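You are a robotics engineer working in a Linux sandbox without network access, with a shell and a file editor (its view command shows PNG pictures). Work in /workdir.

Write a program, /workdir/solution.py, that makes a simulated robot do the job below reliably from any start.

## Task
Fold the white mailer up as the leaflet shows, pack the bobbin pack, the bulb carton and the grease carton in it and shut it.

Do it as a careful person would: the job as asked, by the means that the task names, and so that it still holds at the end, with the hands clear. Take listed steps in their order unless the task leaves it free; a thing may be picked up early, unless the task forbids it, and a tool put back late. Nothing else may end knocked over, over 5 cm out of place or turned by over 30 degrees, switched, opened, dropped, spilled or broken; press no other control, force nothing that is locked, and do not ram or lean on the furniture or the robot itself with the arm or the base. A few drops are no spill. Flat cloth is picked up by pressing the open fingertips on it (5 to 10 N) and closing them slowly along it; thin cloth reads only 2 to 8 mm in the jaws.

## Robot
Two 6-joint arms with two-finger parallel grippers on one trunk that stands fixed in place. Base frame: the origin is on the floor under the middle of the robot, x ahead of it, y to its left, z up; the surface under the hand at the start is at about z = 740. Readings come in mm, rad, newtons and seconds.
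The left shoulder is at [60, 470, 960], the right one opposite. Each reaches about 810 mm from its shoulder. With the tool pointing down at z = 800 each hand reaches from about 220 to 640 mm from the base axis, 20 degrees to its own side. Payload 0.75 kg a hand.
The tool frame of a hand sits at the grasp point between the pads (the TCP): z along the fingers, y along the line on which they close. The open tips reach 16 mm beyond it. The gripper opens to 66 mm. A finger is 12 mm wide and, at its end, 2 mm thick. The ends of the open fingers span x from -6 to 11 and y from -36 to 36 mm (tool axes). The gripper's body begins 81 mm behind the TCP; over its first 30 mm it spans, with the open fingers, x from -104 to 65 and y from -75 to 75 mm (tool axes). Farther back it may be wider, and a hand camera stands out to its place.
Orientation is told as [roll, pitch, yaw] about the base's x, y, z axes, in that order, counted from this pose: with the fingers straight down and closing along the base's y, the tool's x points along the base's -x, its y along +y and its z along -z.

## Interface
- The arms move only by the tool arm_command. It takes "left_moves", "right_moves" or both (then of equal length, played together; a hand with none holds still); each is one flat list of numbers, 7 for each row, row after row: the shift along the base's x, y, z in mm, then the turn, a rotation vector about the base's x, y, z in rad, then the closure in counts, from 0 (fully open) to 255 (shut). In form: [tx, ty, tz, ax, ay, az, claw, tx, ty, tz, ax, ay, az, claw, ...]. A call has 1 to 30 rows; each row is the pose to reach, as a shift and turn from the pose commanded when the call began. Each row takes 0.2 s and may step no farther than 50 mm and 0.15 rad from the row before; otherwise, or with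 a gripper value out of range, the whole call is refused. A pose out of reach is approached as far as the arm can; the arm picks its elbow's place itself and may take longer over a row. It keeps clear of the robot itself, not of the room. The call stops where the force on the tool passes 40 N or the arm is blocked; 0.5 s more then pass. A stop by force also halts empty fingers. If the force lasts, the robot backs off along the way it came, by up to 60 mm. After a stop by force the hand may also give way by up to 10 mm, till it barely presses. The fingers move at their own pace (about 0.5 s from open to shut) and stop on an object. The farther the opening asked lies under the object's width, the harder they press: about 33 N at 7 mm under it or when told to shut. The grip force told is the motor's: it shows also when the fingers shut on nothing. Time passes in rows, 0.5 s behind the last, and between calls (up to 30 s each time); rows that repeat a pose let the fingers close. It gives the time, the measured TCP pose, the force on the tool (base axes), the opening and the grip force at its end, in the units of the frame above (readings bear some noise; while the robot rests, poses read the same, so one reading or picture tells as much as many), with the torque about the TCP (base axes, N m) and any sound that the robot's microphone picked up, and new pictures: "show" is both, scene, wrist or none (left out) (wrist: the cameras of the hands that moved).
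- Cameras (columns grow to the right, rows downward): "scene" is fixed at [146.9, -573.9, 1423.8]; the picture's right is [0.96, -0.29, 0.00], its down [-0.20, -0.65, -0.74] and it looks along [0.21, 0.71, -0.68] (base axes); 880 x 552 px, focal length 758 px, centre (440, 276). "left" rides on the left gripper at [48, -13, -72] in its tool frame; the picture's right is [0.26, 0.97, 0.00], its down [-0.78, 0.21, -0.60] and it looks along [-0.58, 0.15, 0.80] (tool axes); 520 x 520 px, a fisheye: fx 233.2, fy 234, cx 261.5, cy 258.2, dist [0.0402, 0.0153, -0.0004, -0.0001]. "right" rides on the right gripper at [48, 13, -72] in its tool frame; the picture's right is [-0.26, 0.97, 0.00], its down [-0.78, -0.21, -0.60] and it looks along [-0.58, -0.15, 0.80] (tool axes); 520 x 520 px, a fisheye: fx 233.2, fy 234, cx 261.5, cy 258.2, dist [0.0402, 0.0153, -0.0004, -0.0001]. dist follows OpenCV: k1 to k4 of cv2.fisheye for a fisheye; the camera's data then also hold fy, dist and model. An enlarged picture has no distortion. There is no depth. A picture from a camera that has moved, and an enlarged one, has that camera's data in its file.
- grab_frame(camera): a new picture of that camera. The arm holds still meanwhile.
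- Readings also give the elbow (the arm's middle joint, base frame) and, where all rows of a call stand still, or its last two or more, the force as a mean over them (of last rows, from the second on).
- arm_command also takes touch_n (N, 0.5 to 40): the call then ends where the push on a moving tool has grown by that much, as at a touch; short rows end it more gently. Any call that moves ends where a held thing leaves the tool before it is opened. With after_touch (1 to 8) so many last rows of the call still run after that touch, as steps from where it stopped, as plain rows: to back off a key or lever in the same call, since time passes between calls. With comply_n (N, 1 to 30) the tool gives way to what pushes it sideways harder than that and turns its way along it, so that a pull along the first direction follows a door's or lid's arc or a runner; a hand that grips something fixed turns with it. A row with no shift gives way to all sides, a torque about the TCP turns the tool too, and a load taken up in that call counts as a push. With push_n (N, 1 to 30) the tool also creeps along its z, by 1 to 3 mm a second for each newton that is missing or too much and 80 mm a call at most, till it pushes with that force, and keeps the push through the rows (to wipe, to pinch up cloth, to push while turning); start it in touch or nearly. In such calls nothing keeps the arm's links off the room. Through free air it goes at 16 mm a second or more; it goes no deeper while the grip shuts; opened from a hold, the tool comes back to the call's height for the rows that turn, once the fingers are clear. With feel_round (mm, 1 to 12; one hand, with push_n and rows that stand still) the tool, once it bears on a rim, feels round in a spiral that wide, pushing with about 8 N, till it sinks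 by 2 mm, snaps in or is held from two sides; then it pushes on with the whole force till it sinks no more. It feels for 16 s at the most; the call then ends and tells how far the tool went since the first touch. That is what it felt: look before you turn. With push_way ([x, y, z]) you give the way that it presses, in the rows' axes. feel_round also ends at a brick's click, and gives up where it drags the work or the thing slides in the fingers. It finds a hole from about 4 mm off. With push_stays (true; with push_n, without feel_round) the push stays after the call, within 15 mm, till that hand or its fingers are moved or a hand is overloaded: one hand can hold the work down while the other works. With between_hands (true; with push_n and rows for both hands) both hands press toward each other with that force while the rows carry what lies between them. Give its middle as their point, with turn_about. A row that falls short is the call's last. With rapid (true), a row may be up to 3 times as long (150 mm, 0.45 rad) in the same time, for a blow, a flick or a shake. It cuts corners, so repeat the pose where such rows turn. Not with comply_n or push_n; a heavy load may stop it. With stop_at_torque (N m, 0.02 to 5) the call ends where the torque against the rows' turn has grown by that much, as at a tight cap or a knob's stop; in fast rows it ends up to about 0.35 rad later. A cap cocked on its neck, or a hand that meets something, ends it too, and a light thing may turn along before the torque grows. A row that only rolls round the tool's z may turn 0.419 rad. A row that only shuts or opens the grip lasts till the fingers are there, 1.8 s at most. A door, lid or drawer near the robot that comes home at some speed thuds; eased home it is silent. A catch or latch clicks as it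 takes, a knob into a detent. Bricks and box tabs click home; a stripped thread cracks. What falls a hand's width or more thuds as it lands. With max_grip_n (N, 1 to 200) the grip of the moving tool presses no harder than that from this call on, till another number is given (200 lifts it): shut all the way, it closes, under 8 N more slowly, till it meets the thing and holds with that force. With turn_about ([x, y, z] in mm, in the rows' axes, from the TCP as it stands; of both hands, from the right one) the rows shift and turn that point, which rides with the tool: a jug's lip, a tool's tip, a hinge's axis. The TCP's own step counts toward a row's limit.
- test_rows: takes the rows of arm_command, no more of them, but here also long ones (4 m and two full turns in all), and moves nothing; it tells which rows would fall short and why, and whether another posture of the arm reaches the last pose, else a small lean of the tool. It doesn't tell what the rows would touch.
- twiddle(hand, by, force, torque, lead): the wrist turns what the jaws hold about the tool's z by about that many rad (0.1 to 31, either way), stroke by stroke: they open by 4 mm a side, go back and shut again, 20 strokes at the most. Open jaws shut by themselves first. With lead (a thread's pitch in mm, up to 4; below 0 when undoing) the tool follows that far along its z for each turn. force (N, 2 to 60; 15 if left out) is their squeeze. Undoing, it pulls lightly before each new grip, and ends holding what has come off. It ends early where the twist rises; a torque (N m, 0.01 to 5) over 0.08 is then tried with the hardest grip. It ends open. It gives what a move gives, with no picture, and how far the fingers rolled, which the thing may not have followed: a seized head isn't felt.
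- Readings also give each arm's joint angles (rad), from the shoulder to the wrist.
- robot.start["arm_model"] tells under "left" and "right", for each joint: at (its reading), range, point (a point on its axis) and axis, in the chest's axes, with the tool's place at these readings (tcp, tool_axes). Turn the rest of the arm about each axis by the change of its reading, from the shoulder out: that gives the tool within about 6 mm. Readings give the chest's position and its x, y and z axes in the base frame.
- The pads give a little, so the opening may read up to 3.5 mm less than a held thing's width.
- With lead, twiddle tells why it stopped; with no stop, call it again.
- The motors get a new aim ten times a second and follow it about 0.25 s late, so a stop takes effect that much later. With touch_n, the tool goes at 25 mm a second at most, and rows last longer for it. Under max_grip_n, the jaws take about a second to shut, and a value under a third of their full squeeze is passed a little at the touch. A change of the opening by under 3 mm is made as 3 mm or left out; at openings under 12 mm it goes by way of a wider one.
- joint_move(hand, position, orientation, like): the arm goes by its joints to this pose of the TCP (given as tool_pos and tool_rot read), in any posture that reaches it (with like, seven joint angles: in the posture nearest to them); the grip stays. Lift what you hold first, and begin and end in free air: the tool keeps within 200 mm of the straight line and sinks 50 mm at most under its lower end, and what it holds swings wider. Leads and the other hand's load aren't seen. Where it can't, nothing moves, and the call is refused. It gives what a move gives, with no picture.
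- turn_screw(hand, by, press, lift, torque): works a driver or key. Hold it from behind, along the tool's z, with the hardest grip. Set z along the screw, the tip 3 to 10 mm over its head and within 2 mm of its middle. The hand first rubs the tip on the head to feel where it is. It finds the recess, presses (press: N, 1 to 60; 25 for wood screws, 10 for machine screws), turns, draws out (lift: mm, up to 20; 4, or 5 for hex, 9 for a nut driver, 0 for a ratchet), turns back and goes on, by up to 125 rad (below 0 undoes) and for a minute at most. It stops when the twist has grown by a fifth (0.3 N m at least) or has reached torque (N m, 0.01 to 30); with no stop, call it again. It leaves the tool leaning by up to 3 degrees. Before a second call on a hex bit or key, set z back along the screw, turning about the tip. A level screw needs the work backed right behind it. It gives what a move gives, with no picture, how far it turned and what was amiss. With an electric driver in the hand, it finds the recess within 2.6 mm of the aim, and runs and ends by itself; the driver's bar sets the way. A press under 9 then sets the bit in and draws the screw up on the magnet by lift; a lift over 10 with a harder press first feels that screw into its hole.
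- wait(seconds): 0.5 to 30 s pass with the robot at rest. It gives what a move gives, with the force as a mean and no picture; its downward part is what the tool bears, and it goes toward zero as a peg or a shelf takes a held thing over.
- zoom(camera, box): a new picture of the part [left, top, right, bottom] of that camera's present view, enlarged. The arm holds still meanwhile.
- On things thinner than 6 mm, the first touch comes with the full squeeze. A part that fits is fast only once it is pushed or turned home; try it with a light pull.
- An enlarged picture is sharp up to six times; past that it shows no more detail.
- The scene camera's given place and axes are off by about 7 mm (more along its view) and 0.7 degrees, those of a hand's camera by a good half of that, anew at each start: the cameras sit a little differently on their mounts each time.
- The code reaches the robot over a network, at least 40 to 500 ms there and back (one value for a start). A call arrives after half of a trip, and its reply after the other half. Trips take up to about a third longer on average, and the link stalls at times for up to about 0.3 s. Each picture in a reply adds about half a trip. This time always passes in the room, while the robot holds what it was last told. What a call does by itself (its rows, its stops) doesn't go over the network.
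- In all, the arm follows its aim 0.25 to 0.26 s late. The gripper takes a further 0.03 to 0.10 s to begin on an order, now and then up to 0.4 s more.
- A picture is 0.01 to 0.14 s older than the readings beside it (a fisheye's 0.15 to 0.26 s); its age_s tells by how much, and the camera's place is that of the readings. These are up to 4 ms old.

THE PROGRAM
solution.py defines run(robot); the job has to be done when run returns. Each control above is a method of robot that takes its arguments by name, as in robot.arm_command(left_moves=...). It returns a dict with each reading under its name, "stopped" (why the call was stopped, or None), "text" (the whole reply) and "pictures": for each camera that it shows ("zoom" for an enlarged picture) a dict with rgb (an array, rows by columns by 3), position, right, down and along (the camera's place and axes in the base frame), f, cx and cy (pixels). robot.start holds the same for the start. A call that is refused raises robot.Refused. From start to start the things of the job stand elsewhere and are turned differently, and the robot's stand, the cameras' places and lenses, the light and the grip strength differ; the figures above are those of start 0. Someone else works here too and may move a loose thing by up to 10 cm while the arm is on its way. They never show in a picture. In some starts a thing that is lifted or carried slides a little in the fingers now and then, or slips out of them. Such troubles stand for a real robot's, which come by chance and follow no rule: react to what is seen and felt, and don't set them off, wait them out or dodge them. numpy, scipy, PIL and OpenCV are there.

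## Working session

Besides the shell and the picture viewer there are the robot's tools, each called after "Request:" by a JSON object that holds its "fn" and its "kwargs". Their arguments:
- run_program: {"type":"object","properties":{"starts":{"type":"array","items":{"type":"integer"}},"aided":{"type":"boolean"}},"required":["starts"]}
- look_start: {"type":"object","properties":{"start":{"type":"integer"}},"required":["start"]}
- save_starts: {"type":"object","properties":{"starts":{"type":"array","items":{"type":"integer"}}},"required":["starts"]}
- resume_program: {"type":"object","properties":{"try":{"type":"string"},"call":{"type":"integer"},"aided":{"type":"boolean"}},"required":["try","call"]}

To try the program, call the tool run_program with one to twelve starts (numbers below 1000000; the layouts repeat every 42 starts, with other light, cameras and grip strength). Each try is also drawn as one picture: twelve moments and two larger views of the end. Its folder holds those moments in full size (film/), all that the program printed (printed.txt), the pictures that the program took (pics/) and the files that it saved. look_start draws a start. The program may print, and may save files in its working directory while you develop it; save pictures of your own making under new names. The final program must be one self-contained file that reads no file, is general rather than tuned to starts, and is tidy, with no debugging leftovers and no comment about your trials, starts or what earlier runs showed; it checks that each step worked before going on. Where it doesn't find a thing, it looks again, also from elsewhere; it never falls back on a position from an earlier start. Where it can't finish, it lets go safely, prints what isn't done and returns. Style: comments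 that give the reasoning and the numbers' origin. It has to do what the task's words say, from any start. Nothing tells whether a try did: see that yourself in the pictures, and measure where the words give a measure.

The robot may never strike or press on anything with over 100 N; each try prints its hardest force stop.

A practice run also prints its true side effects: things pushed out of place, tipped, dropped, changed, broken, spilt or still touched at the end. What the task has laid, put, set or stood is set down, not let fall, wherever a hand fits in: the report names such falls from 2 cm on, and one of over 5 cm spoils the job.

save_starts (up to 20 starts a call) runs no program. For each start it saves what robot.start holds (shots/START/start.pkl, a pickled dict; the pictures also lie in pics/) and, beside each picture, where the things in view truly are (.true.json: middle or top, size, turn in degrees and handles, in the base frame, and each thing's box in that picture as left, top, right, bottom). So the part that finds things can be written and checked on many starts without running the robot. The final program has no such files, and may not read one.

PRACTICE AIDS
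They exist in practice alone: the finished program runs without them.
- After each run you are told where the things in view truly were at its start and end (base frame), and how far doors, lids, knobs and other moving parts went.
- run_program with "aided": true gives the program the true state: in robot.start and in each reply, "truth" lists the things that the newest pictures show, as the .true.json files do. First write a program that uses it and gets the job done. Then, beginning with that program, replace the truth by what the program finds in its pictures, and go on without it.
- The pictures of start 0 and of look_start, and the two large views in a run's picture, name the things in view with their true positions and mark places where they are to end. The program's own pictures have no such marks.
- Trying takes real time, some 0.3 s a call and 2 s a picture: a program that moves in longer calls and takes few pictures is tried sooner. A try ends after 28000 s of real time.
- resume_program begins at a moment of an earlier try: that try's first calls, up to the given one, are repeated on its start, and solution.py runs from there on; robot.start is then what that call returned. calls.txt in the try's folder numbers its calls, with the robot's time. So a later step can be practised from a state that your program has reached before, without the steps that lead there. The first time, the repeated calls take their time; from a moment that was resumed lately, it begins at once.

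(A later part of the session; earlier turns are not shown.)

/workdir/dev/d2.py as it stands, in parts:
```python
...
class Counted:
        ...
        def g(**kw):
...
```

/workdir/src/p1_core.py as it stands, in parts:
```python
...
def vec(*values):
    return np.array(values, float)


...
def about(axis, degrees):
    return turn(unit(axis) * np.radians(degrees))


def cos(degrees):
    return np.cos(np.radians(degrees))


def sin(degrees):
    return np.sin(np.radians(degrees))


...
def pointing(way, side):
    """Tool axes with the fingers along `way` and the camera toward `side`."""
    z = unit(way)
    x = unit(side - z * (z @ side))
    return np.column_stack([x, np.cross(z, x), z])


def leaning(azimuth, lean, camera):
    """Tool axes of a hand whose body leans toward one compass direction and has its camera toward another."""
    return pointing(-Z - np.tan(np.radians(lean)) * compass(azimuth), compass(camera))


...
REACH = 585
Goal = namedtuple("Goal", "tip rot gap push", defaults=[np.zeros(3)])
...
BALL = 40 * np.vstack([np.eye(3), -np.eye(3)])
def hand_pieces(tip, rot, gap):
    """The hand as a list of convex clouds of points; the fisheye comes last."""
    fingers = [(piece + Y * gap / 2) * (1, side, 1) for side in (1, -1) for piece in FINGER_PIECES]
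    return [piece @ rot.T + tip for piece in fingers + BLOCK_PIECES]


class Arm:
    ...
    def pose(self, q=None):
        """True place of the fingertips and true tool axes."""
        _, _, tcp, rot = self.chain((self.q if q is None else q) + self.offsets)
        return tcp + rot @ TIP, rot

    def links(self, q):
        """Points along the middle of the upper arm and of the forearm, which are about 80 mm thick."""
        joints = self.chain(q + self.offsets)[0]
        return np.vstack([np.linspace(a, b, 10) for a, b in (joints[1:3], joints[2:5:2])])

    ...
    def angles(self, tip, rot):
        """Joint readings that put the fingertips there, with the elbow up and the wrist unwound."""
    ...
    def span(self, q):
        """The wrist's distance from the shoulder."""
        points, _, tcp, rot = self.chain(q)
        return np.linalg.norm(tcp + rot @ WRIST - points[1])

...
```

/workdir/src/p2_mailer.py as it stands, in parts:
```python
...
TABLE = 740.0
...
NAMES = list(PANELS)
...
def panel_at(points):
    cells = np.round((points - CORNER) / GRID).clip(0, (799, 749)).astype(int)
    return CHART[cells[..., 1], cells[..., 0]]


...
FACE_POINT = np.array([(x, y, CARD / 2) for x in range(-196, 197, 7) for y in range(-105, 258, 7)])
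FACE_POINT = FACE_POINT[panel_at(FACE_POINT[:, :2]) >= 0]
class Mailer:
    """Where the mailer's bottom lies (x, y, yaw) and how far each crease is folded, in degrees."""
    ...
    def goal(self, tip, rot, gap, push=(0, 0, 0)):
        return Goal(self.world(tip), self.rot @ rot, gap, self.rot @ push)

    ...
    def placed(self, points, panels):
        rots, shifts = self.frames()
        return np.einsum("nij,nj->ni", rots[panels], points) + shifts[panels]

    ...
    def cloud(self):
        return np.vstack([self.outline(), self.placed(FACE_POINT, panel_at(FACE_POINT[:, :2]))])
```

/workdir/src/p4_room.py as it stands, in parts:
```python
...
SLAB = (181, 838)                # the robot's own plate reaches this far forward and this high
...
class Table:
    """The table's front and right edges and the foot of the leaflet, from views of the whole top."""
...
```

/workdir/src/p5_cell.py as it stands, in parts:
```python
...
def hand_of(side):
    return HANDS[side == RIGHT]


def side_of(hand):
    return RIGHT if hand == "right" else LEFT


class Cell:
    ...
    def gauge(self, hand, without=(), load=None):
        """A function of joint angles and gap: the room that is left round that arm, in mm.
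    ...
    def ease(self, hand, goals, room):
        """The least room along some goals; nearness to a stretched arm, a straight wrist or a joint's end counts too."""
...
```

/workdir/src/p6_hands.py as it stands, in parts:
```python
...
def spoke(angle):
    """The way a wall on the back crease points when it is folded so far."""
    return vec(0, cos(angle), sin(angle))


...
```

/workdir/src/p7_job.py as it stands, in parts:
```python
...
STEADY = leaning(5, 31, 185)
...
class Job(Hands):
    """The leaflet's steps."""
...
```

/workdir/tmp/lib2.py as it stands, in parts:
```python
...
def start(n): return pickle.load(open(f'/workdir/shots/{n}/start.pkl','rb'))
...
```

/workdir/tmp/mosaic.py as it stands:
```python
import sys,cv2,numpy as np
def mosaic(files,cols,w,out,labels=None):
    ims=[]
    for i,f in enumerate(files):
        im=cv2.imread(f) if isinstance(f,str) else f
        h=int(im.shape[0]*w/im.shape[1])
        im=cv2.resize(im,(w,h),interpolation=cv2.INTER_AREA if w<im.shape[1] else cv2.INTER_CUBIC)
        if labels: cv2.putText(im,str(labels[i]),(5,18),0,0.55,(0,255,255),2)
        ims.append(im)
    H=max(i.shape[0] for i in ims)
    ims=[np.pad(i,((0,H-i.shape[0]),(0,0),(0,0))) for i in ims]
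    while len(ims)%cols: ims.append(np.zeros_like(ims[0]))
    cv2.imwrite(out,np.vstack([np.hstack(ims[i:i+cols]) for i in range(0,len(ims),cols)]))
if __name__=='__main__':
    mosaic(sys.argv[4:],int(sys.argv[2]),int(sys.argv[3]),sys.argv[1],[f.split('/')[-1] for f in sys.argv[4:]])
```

```bash
cd /workdir/tmp; cat >> lib2.py <<'E'
class FakeRobot:
    def __init__(s,n=39): s.start=start(n)
def fake(site,folds={},foot=560,front=238,right=-280,n=39):
    J=Job(FakeRobot(n)); J.box=Mailer(*site,folds); t=J.table=Table.__new__(Table); t.front,t.right=front,right; t.foot=(X,Y,foot,(-150,450))
    t.board=np.array([X*(foot+up*sin(35))+Y*s+Z*(TABLE+up*cos(35)) for s in range(-150,450,10) for up in range(0,330,10)])
    put(J,'left',Goal(vec(300,500,1000),leaning(0,0,180),66)); put(J,'right',Goal(vec(300,-500,1000),leaning(0,0,180),66)); return J
def put(J,h,g):
    if not isinstance(g,Goal): g=J.box.goal(*g)
    a=J.arms[h]; a.q=a.aim=a.angles(g.tip,g.rot); a.width=a.gap=g.gap
def why(J,h,g,k=3,without=()):
    if not isinstance(g,Goal): g=J.box.goal(*g)
    a=J.arms[h]; o=J.arms[hand_of(-side_of(h))]
    try: q=a.angles(g.tip,g.rot)
    except Unfinished as e: return 'UNREACHABLE'
    names=['f+']*4+['f-']*4+['rail','d405','motor','eye']; P=hand_pieces(0,np.eye(3),g.gap); L=np.concatenate([[n]*len(p) for n,p in zip(names,P)]+[['arm']*8]); own=np.vstack(P)
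    W=np.vstack([own@g.rot.T+g.tip,a.links(q)[12:]]); need=np.r_[np.clip(-.13*own[:,2]-1,0,14),[55]*8]; dep=np.r_[-own[:,2],[300]*8]; out=[]
    C={str(n):J.box.placed(FACE_POINT[m],np.full(m.sum(),i)) for i,n in enumerate(NAMES) for m in[panel_at(FACE_POINT[:,:2])==i] if m.any() and 'mailer' not in without}; C['leaf']=J.table.board; C.update({n:c.cloud() for n,c in J.cartons.items() if n not in without})
    D={n:cKDTree(c).query(W)[0] for n,c in C.items()}; D['table']=W[:,2]-TABLE+4; s=W[:,::2]-SLAB; D['slab']=np.linalg.norm(s.clip(0),axis=1)+s.max(1).clip(None,0)
    D['other']=cKDTree(np.vstack(hand_pieces(*o.pose(),o.width)+[BALL+p for p in o.links(o.q)])).query(W)[0]-12
    for n,d in D.items():
        v=np.where(dep>14,d-need,99); i=v.argmin(); out.append((v[i],f"{L[i]}@{dep[i]:.0f}-{n}"))
    out+=[((REACH+10-a.span(q))/2,'span'),(60*(q[4]-.25),'q5'),(60*min((q-a.limits[:,0]).min(),(a.limits[:,1]-q).min()),'limit')]
    return ' | '.join(f"{n}:{v:.0f}" for v,n in sorted(out)[:k]).replace("'","").replace(', ',',')
def climb(f,x,step,n=250,seed=0):
    r=np.random.default_rng(seed); x=np.array(x,float); b=f(x); step=np.array(step,float)
    for i in range(n):
        y=x+step*r.normal(size=len(x))*(r.random(len(x))<.6)*(1-.85*i/n); v=f(y)
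        if v>b: x,b=y,v
    return x,b
E
cat > t10.py <<'E'
from lib2 import *
def B(th,r,x,slant,rise,roll): return vec(x,54,1.5)+r*spoke(th)+4*spoke(th-90),pointing(sin(slant)*X-cos(slant)*spoke(rise),X)@about(Z,roll),0
prev=vec(-55,50,40,240)
for th,r in((36,76),(45,75),(55,72),(65,68),(75,63),(85,58),(100,53),(115,50),(130,48)):
    rooms=[]
    for w,dt in((42,0),(60,-4)):
        J=fake((318,115,-90),{'back':max(38,th+dt),'front':87,('wing',-1):w},foot=560); put(J,'right',(vec(122,0,3),STEADY,66)); rooms.append(J.gauge('left'))
    room=lambda q,g:min(r_(q,g) for r_ in rooms)
    f=lambda v:8*min(3.5,J.ease('left',[J.box.goal(*B(th,r,*v))],room))+.25*min(v[0],25)-.004*((v-prev)**2*(.3,1,1,1)).sum()
    v,b=climb(f,prev,(10,6,6,10),300); prev=v; print(th,r,v.round(),round(J.ease('left',[J.box.goal(*B(th,r,*v))],room),1),why(J,'left',B(th,r,*v)))
E
time python3 t10.py
```

```text
36 76 [-75.  50.  39. 239.] 3.6 f+@22-(wing,-1):6 | f+@22-lid:9 | eye@88-table:12
45 75 [-81.  51.  39. 239.] 3.5 f+@22-(wing,-1):8 | f+@22-lid:16 | limit:18
55 72 [-74.  53.  34. 236.] 3.6 f+@22-(wing,-1):7 | f+@22-lid:10 | limit:18
65 68 [-80.  53.  33. 236.] 3.5 f+@22-(wing,-1):15 | f+@22-lid:17 | limit:20
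75 63 [-78.  53.  31. 235.] 3.5 f+@22-(wing,-1):16 | eye@88-table:17 | f-@22-(back ear,-1):18
85 58 [-80.  50.  33. 235.] 3.5 f-@22-(back ear,-1):14 | f-@22-(wing,-1):19 | eye@88-table:20
100 53 [-68.  45.  35. 239.] 2.8 f-@22-(back ear,-1):10 | f-@22-(wing,-1):12 | f-@22-lid:13
115 50 [-29.  37.  25. 226.] 3.5 eye@88-table:7 | f-@22-back:8 | f-@22-lid:10
130 48 [ -7.  35.  28. 211.] 3.5 rail@90-table:4 | f-@22-back:10 | f-@22-lid:11
real	0m29.652s
user	0m28.656s
sys	0m0.193s
```

```bash
cd /workdir && wc -l src/*.py && cat c.sh lg.sh && cat src/p1_core.py src/p2_mailer.py
```

```text
  348 src/p1_core.py
  119 src/p2_mailer.py
  220 src/p3_vision.py
  150 src/p4_room.py
  220 src/p5_cell.py
  246 src/p6_hands.py
  457 src/p7_job.py
 1760 total
#!/bin/bash
cd /workdir; cat src/p[0-9]_*.py "$@" > solution.py; python3 -c "import ast;ast.parse(open('solution.py').read())"; date +%T
#!/bin/bash
# lg.sh run from to
d=$(ls -d /workdir/runs/$1* | head -1); awk -v a=$2 -v b=$3 '($1+0>=a && $1+0<=b)' $d/log.txt | sed -e 's/\. / /g; s/\.\]/]/g; s/\[ */[/g; s/  */ /g; s/-0\([] ]\)/0\1/g' | cut -c1-${4:-170}
from collections import namedtuple

import cv2
import numpy as np
from scipy.optimize import least_squares, minimize
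from scipy.spatial import cKDTree
from scipy.spatial.transform import Rotation

HANDS = ("left", "right")
X, Y, Z = np.eye(3)


# ---------------------------------------------------------------- geometry

def vec(*values):
    return np.array(values, float)


def unit(v):
    return np.asarray(v, float) / np.linalg.norm(v)


def turn(v):
    """Rotation matrix of a rotation vector (Rodrigues)."""
    angle = np.sqrt(v[0] * v[0] + v[1] * v[1] + v[2] * v[2])
    if angle < 1e-12:
        return np.eye(3)
    k = np.array([[0, -v[2], v[1]], [v[2], 0, -v[0]], [-v[1], v[0], 0]]) / angle
    return np.eye(3) + np.sin(angle) * k + (1 - np.cos(angle)) * (k @ k)


def about(axis, degrees):
    return turn(unit(axis) * np.radians(degrees))


def cos(degrees):
    return np.cos(np.radians(degrees))


def sin(degrees):
    return np.sin(np.radians(degrees))


def compass(degrees):
    return vec(cos(degrees), sin(degrees), 0)


def rotvec(matrix):
    return Rotation.from_matrix(matrix).as_rotvec()


def tool_axes(reading):
    """Columns: the tool's x, y, z for a [roll, pitch, yaw] reading."""
    return Rotation.from_euler("xyz", reading).as_matrix() @ np.diag([-1.0, 1.0, -1.0])


def camera_axes(picture):
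    axes = np.column_stack([picture[k] for k in ("right", "down", "along")])
    return Rotation.from_matrix(axes).as_matrix()


def pointing(way, side):
    """Tool axes with the fingers along `way` and the camera toward `side`."""
    z = unit(way)
    x = unit(side - z * (z @ side))
    return np.column_stack([x, np.cross(z, x), z])


def leaning(azimuth, lean, camera):
    """Tool axes of a hand whose body leans toward one compass direction and has its camera toward another."""
    return pointing(-Z - np.tan(np.radians(lean)) * compass(azimuth), compass(camera))


# ---------------------------------------------------------------- arms

class Unfinished(Exception):
    """A step failed and could not be mended."""


JOINTS = [0, 1, 3, 4, 5, 6]      # the third of the seven readings is a dummy
TIP = vec(2.3, 0, 16)
WRIST = vec(0, 0, -199.75)
SLACK = vec(4.7, 2, 9, 3.2, 2.8, 6.3) * 1e-3
LOADED_SLACK = vec(0, 0.56, 0, 0, 0, 0)
SAG = vec(5.5, 2.75, 2.9, 11.5, 11.5, 14) * 1e-3
ROW_TURN = 0.11
REACH = 585
Goal = namedtuple("Goal", "tip rot gap push", defaults=[np.zeros(3)])

# The hand's shape, measured in pictures of one hand taken by the other: cross sections
# (distance behind the fingertips, x from, x to, y from, y to) in tool axes.
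FINGER = [(0, -5.2, 5.2, 0, 1.5), (54, -25, 14, 5, 25), (56, -26, 25, 5, 26), (76, -31, 25, 7, 26), (92, -21, 15, 7, 26)]
BLOCKS = [[(90, -40, 25, -78, 78), (120, -40, 25, -78, 78)],          # the fingers' rail
          [(110, -118, -30, -27, 27), (160, -118, -30, -27, 27)],     # the unused depth camera
          [(120, -32, 32, -34, 34), (240, -32, 32, -34, 34)],         # motors
          [(88, 25, 65, -25, 25), (112, 25, 65, -25, 25)]]            # the fisheye


def solid(front, back):
    """Points that fill the piece between two cross sections."""
    points = []
    for t in np.linspace(0, 1, 2 + int((back[0] - front[0]) / 12)):
        depth, x0, x1, y0, y1 = vec(*front) * (1 - t) + vec(*back) * t
        points += [(x, y, -depth) for x in np.linspace(x0, x1, 2 + int((x1 - x0) / 20))
                   for y in np.linspace(y0, y1, 2 + int((y1 - y0) / 20))]
    return np.array(points)


FINGER_PIECES = [solid(*pair) for pair in zip(FINGER, FINGER[1:])]
BLOCK_PIECES = [solid(*pair) for pair in BLOCKS]
BALL = 40 * np.vstack([np.eye(3), -np.eye(3)])


def hand_pieces(tip, rot, gap):
    """The hand as a list of convex clouds of points; the fisheye comes last."""
    fingers = [(piece + Y * gap / 2) * (1, side, 1) for side in (1, -1) for piece in FINGER_PIECES]
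    return [piece @ rot.T + tip for piece in fingers + BLOCK_PIECES]


class Arm:
    """One arm: its chain, its calibration and what it was last told."""

    def __init__(self, name, start):
        model = start["arm_model"][name]
        chest = vec(*start["chest position"])
        self.name = name
        self.rest = vec(*model["at"])[JOINTS]
        self.limits = np.array(model["range"])[JOINTS]
        self.points = np.array(model["point"])[JOINTS] + chest
        self.axes = np.array([unit(model["axis"][j]) for j in JOINTS])
        self.tcp = vec(*model["tcp"]) + chest
        self.frame = Rotation.from_matrix(np.array(model["tool_axes"]).T).as_matrix()
        self.offsets = np.zeros(6)       # true joint angles less the readings
        self.mount = np.zeros(6)         # the camera's shift and turn, in its own axes
        self.gap = start[name + "_grip_width"]
        self.push = np.zeros(3)
        self.q = self.rest.copy()
        self.read(start)
        self.lag = np.zeros(6)           # where in its slack each joint's command stands
        self.order = self.q + self.sag(self.q)
        self.aim = self.q.copy()         # where the last path was to end
        picture = start["pictures"][name]
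        _, _, tcp, rot = self.chain(self.q)
        self.lens = (rot.T @ (picture["position"] - tcp), rot.T @ camera_axes(picture))

    def chain(self, q):
        """Joint points, joint axes, TCP and tool axes at the angles q."""
        rot, shift = np.eye(3), np.zeros(3)
        points, axes = np.empty((6, 3)), np.empty((6, 3))
        for j in range(6):
            points[j], axes[j] = rot @ self.points[j] + shift, rot @ self.axes[j]
            rot = rot @ turn(self.axes[j] * (q[j] - self.rest[j]))
            shift = points[j] - rot @ self.points[j]
        return points, axes, rot @ self.tcp + shift, rot @ self.frame

    def solve(self, tcp, rot, q):
        """Joint angles near q for a TCP pose, or None."""
        for _ in range(40):
            points, axes, at, now = self.chain(q)
            miss = np.r_[(tcp - at) / 200, rotvec(rot @ now.T)]
            if np.abs(miss).max() < 2e-5:
                return q
            jac = np.vstack([np.cross(axes, at - points).T / 200, axes.T])
            step = np.linalg.solve(jac.T @ jac + 1e-6 * np.eye(6), jac.T @ miss)
            q = q + step * min(1, 0.3 / np.abs(step).max())
        return None

    def load(self, q):
        points, axes, tcp, rot = self.chain(q)
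        masses = [(1, 0.79, points[1] + 0.75 * (points[2] - points[1])),
                  (2, 0.32, (points[2] + points[3]) / 2), (3, 0.41, (points[3] + points[4]) / 2),
                  (5, 0.70, tcp + rot @ vec(-20, 0, -100))]
        return vec(*[sum(np.cross(at - points[j], vec(0, 0, -9.81e-3 * kg)) @ axes[j]
                         for last, kg, at in masses if last >= j) for j in range(6)])

    def sag(self, q, push=None):
        """How far each joint's command must lie ahead to bear the arm and to push."""
        torque = -self.load(q)
        if push is not None:
            points, axes, tcp, rot = self.chain(q)
            torque += np.cross(axes, tcp + rot @ TIP - points) @ push / 1000
        return SAG * torque

    def read(self, reply):
        """Joint angles from the TCP reading, which is finer than their own."""
        coarse = vec(*reply[self.name + "_joint angles"])[JOINTS]
        points, axes, tcp, rot = self.chain(coarse)
        miss = vec(*reply[self.name + "_tool_pos"]) - tcp
        jac = np.cross(axes, tcp - points).T
        self.q = coarse + jac.T @ np.linalg.solve(jac @ jac.T + 100 * np.eye(3), miss)
        self.width = reply[self.name + "_grip_width"]
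        self.force = vec(*reply[self.name + "_wrist_force"])

    def pose(self, q=None):
        """True place of the fingertips and true tool axes."""
        _, _, tcp, rot = self.chain((self.q if q is None else q) + self.offsets)
        return tcp + rot @ TIP, rot

    def links(self, q):
        """Points along the middle of the upper arm and of the forearm, which are about 80 mm thick."""
        joints = self.chain(q + self.offsets)[0]
        return np.vstack([np.linspace(a, b, 10) for a, b in (joints[1:3], joints[2:5:2])])

    def reach(self, target, lever, q):
        """Turn the first three joints of q till the point `lever` of the tool is on the target."""
        q = q.copy()
        for _ in range(40):
            points, axes, tcp, rot = self.chain(q + self.offsets)
            at = tcp + rot @ lever
            if np.abs(target - at).max() < 0.01:
                return q
            step = np.linalg.lstsq(np.cross(axes[:3], at - points[:3]).T, target - at, rcond=None)[0]
            q[:3] += step * min(1, 0.3 / np.abs(step).max())
        raise Unfinished(f"the {self.name} arm cannot reach {np.round(target)}")

    def angles(self, tip, rot):
        """Joint readings that put the fingertips there, with the elbow up and the wrist unwound."""
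        q = self.reach(tip + rot @ (WRIST - TIP), WRIST, self.rest)
        q[3:] = -self.offsets[3:]
        _, axes, _, straight = self.chain(q + self.offsets)
        sense = np.sign(axes[3] @ straight[:, 2])
        q[3:] += Rotation.from_matrix(straight.T @ rot).as_euler("ZYZ") * vec(sense, 1, sense)
        q = self.reach(tip, TIP, q)
        if (q < self.limits[:, 0]).any() or (q > self.limits[:, 1]).any():
            raise Unfinished(f"the {self.name} arm's joints do not allow the pose at {np.round(tip)}")
        return q

    def camera(self, q, offsets=None, mount=None):
        """True place and axes of the hand's camera."""
        offsets = self.offsets if offsets is None else offsets
        mount = self.mount if mount is None else mount
        _, _, tcp, rot = self.chain(q + offsets)
        return tcp + rot @ (self.lens[0] + self.lens[1] @ mount[:3]), rot @ self.lens[1] @ turn(mount[3:])

    def leg(self, old_q, old, q, new, count, straight):
        """Steps of (angles, gap, push) from one goal to the next.

        The wrist's joints turn evenly, which never winds one up; with `straight` the others keep the tips on a line.
        """
        steps = []
        for t in np.arange(1, count + 1) / count:
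            between = old_q + t * (q - old_q)
            if straight:
                between = self.reach(old.tip + t * (new.tip - old.tip), TIP, between)
            steps.append((between, old.gap + t * (new.gap - old.gap), old.push + t * (new.push - old.push)))
        return steps

    def cut(self, old_q, old, q, new, pace):
        """How many rows a leg needs, and whether it can go straight without stretching the arm."""
        try:
            angles, straight = [step[0] for step in self.leg(old_q, old, q, new, 8, True)], True
            if max(self.span(between) for between in angles) > max(REACH, self.span(old_q) + 5, self.span(q) + 5):
                raise Unfinished("stretched")
        except Unfinished:
            angles, straight = np.linspace(old_q, q, 9)[1:], False
        angles = np.array([old_q, *angles])
        stride = np.linalg.norm(np.diff([self.pose(between)[0] for between in angles], axis=0), axis=1).max()
        swing = np.abs(np.diff(angles, axis=0)).sum(1).max()
        return max(1, 8 * stride / pace, 8 * swing / ROW_TURN, np.linalg.norm(new.push - old.push) / 5), straight

    def span(self, q):
        """The wrist's distance from the shoulder."""
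        points, _, tcp, rot = self.chain(q)
        return np.linalg.norm(tcp + rot @ WRIST - points[1])

    def rows(self, steps):
        """Rows of one call that lead the joints through (angles, gap, push) steps."""
        _, _, tcp0, rot0 = self.chain(self.order)
        rows = []
        for q, gap, push in steps:
            ahead = self.sag(q, push)
            strain, slack = ahead - self.sag(q), SLACK + LOADED_SLACK * np.abs(ahead)
            self.lag = np.clip(self.lag + 8 * (q - self.aim), -slack, slack)
            self.lag = np.where(np.abs(strain) > slack, slack * np.sign(strain), self.lag)
            self.aim, self.gap, self.push = q, gap, push
            self.order = q + ahead + self.lag
            _, _, tcp, rot = self.chain(self.order)
            claw = np.clip(255 * (1 - gap / 66), 0, 255)
            rows += [*(tcp - tcp0), *rotvec(rot @ rot0.T), round(claw)]
        return [float(v) for v in rows]

    def take_stock(self, before):
        """After a free move: the command is whatever explains the readings."""
        sag = self.sag(self.q)
        slack = SLACK + LOADED_SLACK * np.abs(sag)
        driven = (np.abs(self.q - before) > 3e-3) & (np.abs(self.lag) >= 0.9 * slack)
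        self.lag = np.where(driven, self.lag, np.clip(self.order - sag - self.q, -slack, slack))
        self.aim, self.push = self.q.copy(), np.zeros(3)
        self.order = self.q + sag + self.lag


class Rig:
    """Both arms, moved along paths of (fingertip place, tool axes, gap)."""

    def __init__(self, robot):
        self.robot = robot
        self.arms = {name: Arm(name, robot.start) for name in HANDS}
        self.reply = robot.start

    def note(self, reply):
        self.reply = reply
        for arm in self.arms.values():
            arm.read(reply)

    def plan(self, paths, pace):
        """Cut the paths into rows of at most `pace` mm; the hands keep in step."""
        plans = {name: [] for name in paths}
        last = {name: (arm.aim, Goal(*arm.pose(arm.aim), arm.gap, arm.push)) for name, arm in self.arms.items()}
        for k in range(max(map(len, paths.values()))):
            goals = {name: path[min(k, len(path) - 1)] for name, path in paths.items()}
            ends = {name: (self.arms[name].angles(goal.tip, goal.rot), goal) for name, goal in goals.items()}
            cuts = {name: self.arms[name].cut(*last[name], *ends[name], pace) for name in paths}
            count = int(np.ceil(max(rows for rows, _ in cuts.values()) - 0.01))
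            for name, steps in plans.items():
                steps += self.arms[name].leg(*last[name], *ends[name], count, cuts[name][1])
            last = ends
        return plans

    def move(self, pace=28, touching=False, **options):
        """Follow left= and right= paths. Unless `touching`, the hands end in free air."""
        paths = {name: options.pop(name) for name in HANDS if name in options}
        paths = {name: path if isinstance(path, list) else [path] for name, path in paths.items()}
        plans = self.plan(paths, pace)
        for first in range(0, len(next(iter(plans.values()))), 30):
            before = {name: self.arms[name].q for name in plans}
            rows = {name + "_moves": self.arms[name].rows(steps[first:first + 30]) for name, steps in plans.items()}
            self.note(self.robot.arm_command(**rows, **options))
            stopped = self.reply["stopped"] or "out of reach" in self.reply["text"]
            if stopped or not touching:
                for name in plans:
                    self.arms[name].take_stock(before[name])
            if stopped:
                return False
        return True

    def settle(self, within=0.8, tries=4, **goals):
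        """Nudge the hands onto their goals."""
        for _ in range(tries):
            off = {name: goal for name, goal in goals.items()
                   if np.linalg.norm(self.arms[name].pose()[0] - goal[0]) > within}
            if not off:
                break
            self.move(**off)

    def look(self, name):
        """A picture by one hand's camera, with both arms blanked out."""
        self.seen = self.robot.grab_frame(camera=name)
        return View(self.seen["pictures"][name], self.arms[name], self.arms.values())


# ---------------------------------------------------------------- the mailer

TABLE = 740.0
CARD = 3.0
LEFT, RIGHT = -1, 1


def mirrored(half):
    return half + [(-x, y) for x, y in half[::-1]]


# The flat blank, traced from rectified pictures: x to its right, y toward its lid, from the middle of its bottom.
# name: (the panel it hangs on, a point of its crease, the way it points when flat, outline anticlockwise)
PANELS = {
    "base": (None, (0, 0), None, mirrored([(83.3, -54), (83.3, 54)])),
    "front": ("base", (0, -54), -Y, mirrored([(0, -95.5), (7.4, -98.6), (10.5, -106), (80, -106), (80, -54)])),
    "back": ("base", (0, 54), Y, mirrored([(80, 54), (80, 107)])),
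    "lid": ("back", (0, 107), Y, mirrored([(72.3, 107), (72.3, 211.5)])),
    "flap": ("lid", (0, 211.5), Y, mirrored([(67.3, 211.5), (67.3, 236), (65.6, 244.4), (60.9, 251.6), (53.7, 256.3),
                                             (45.3, 258)])),
}
EAR = [(80, 56.5), (126, 56.5), (129.3, 60), (129.3, 88), (104.5, 102.2), (80, 104.2)]
for _side in (LEFT, RIGHT):
    for _name, _parent, _x, _outline in [
            ("front ear", "front", 80, [(x, -y) for x, y in EAR[::-1]]),
            ("back ear", "back", 80, EAR),
            ("outer", "base", 83.3, [(83.3, -55), (136.4, -55), (136.4, 55), (83.3, 55)]),
            ("top", ("outer", _side), 136.4, [(136.4, -51.2), (143.1, -51.2), (143.1, 51.2), (136.4, 51.2)]),
            ("inner", ("top", _side), 143.1, [(143.1, -51), (193.4, -47.6), (193.4, -38), (196.2, -38), (196.2, -18),
                                              (193.4, -18), (193.4, 18), (196.2, 18), (196.2, 38), (193.4, 38),
                                              (193.4, 47.6), (143.1, 51)]),
            ("wing", "lid", 72.3, [(72.3, 109.3), (80, 110.3), (88.5, 114.7), (100, 126), (108.7, 138.6), (115.7, 154),
                                   (115.7, 189.4), (72.3, 204.2)])]:
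        PANELS[_name, _side] = (_parent, (_side * _x, 0), _side * X, [(_side * x, y) for x, y in _outline[::_side]])
NAMES = list(PANELS)
HINGES = NAMES[1:]
FLAT = dict.fromkeys(HINGES, 0.1)        # how far the creases of the unfolded blank may be off


def lineage(name):
    return [] if name is None else [name] + lineage(PANELS[name][0])


CARRIES = np.array([[hinge in lineage(name) for hinge in HINGES] for name in NAMES])
GRID, CORNER = 0.5, vec(-200, -110)      # a chart of the blank that tells which panel a point is on
CHART = np.full((750, 800), -1, np.int32)
for _k, _panel in enumerate(PANELS.values()):
    cv2.fillPoly(CHART, [np.round((np.array(_panel[3]) - CORNER) / GRID).astype(np.int32)], _k)


def panel_at(points):
    cells = np.round((points - CORNER) / GRID).clip(0, (799, 749)).astype(int)
    return CHART[cells[..., 1], cells[..., 0]]


def trace_edges():
    """Points 4 mm apart on all outlines: place, outward normal, panel, and whether the card is cut there."""
    found = []
    for k, panel in enumerate(PANELS.values()):
        corners = np.array(panel[3], float)
        for a, b in zip(corners, np.roll(corners, -1, axis=0)):
            count = int(np.linalg.norm(b - a) / 4)
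            for t in (np.arange(count) + 0.5) / count:
                point, out = a + t * (b - a), unit(b - a)[::-1] * (1, -1)
                found.append(((*point, CARD / 2), (*out, 0), k, panel_at(point + 0.9 * out) < 0))
    return map(np.array, zip(*found))


EDGE_POINT, EDGE_OUT, EDGE_PANEL, EDGE_CUT = trace_edges()
FACE_POINT = np.array([(x, y, CARD / 2) for x in range(-196, 197, 7) for y in range(-105, 258, 7)])
FACE_POINT = FACE_POINT[panel_at(FACE_POINT[:, :2]) >= 0]


class Mailer:
    """Where the mailer's bottom lies (x, y, yaw) and how far each crease is folded, in degrees."""

    def __init__(self, x, y, yaw, folds=()):
        self.site, self.origin, self.rot = vec(x, y, yaw), vec(x, y, TABLE), about(Z, yaw)
        self.folds = {**dict.fromkeys(HINGES, 0.0), **dict(folds)}

    def at(self, site):
        return Mailer(*site, self.folds)

    def bent(self, folds):
        return Mailer(*self.site, {**self.folds, **folds})

    def nudged(self, change):
        return Mailer(*self.site + change[:3], {n: self.folds[n] + c for n, c in zip(HINGES, change[3:])})

    def world(self, points):
        return np.asarray(points, float) @ self.rot.T + self.origin

    def local(self, points):
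        return (points - self.origin) @ self.rot

    def goal(self, tip, rot, gap, push=(0, 0, 0)):
        return Goal(self.world(tip), self.rot @ rot, gap, self.rot @ push)

    def frames(self):
        """Rotations and shifts that take the panels from the flat blank to their places in the room."""
        frames = {"base": (self.rot, self.origin)}
        for name in HINGES:
            parent, crease, way, _ = PANELS[name]
            rot, shift = frames[parent]
            own, crease = turn(vec(way[1], -way[0], 0) * np.radians(self.folds[name])), vec(*crease, CARD / 2)
            frames[name] = rot @ own, shift + rot @ (crease - own @ crease)
        return map(np.array, zip(*frames.values()))

    def placed(self, points, panels):
        rots, shifts = self.frames()
        return np.einsum("nij,nj->ni", rots[panels], points) + shifts[panels]

    def outline(self):
        return self.placed(EDGE_POINT[EDGE_CUT], EDGE_PANEL[EDGE_CUT])

    def cloud(self):
        return np.vstack([self.outline(), self.placed(FACE_POINT, panel_at(FACE_POINT[:, :2]))])
```

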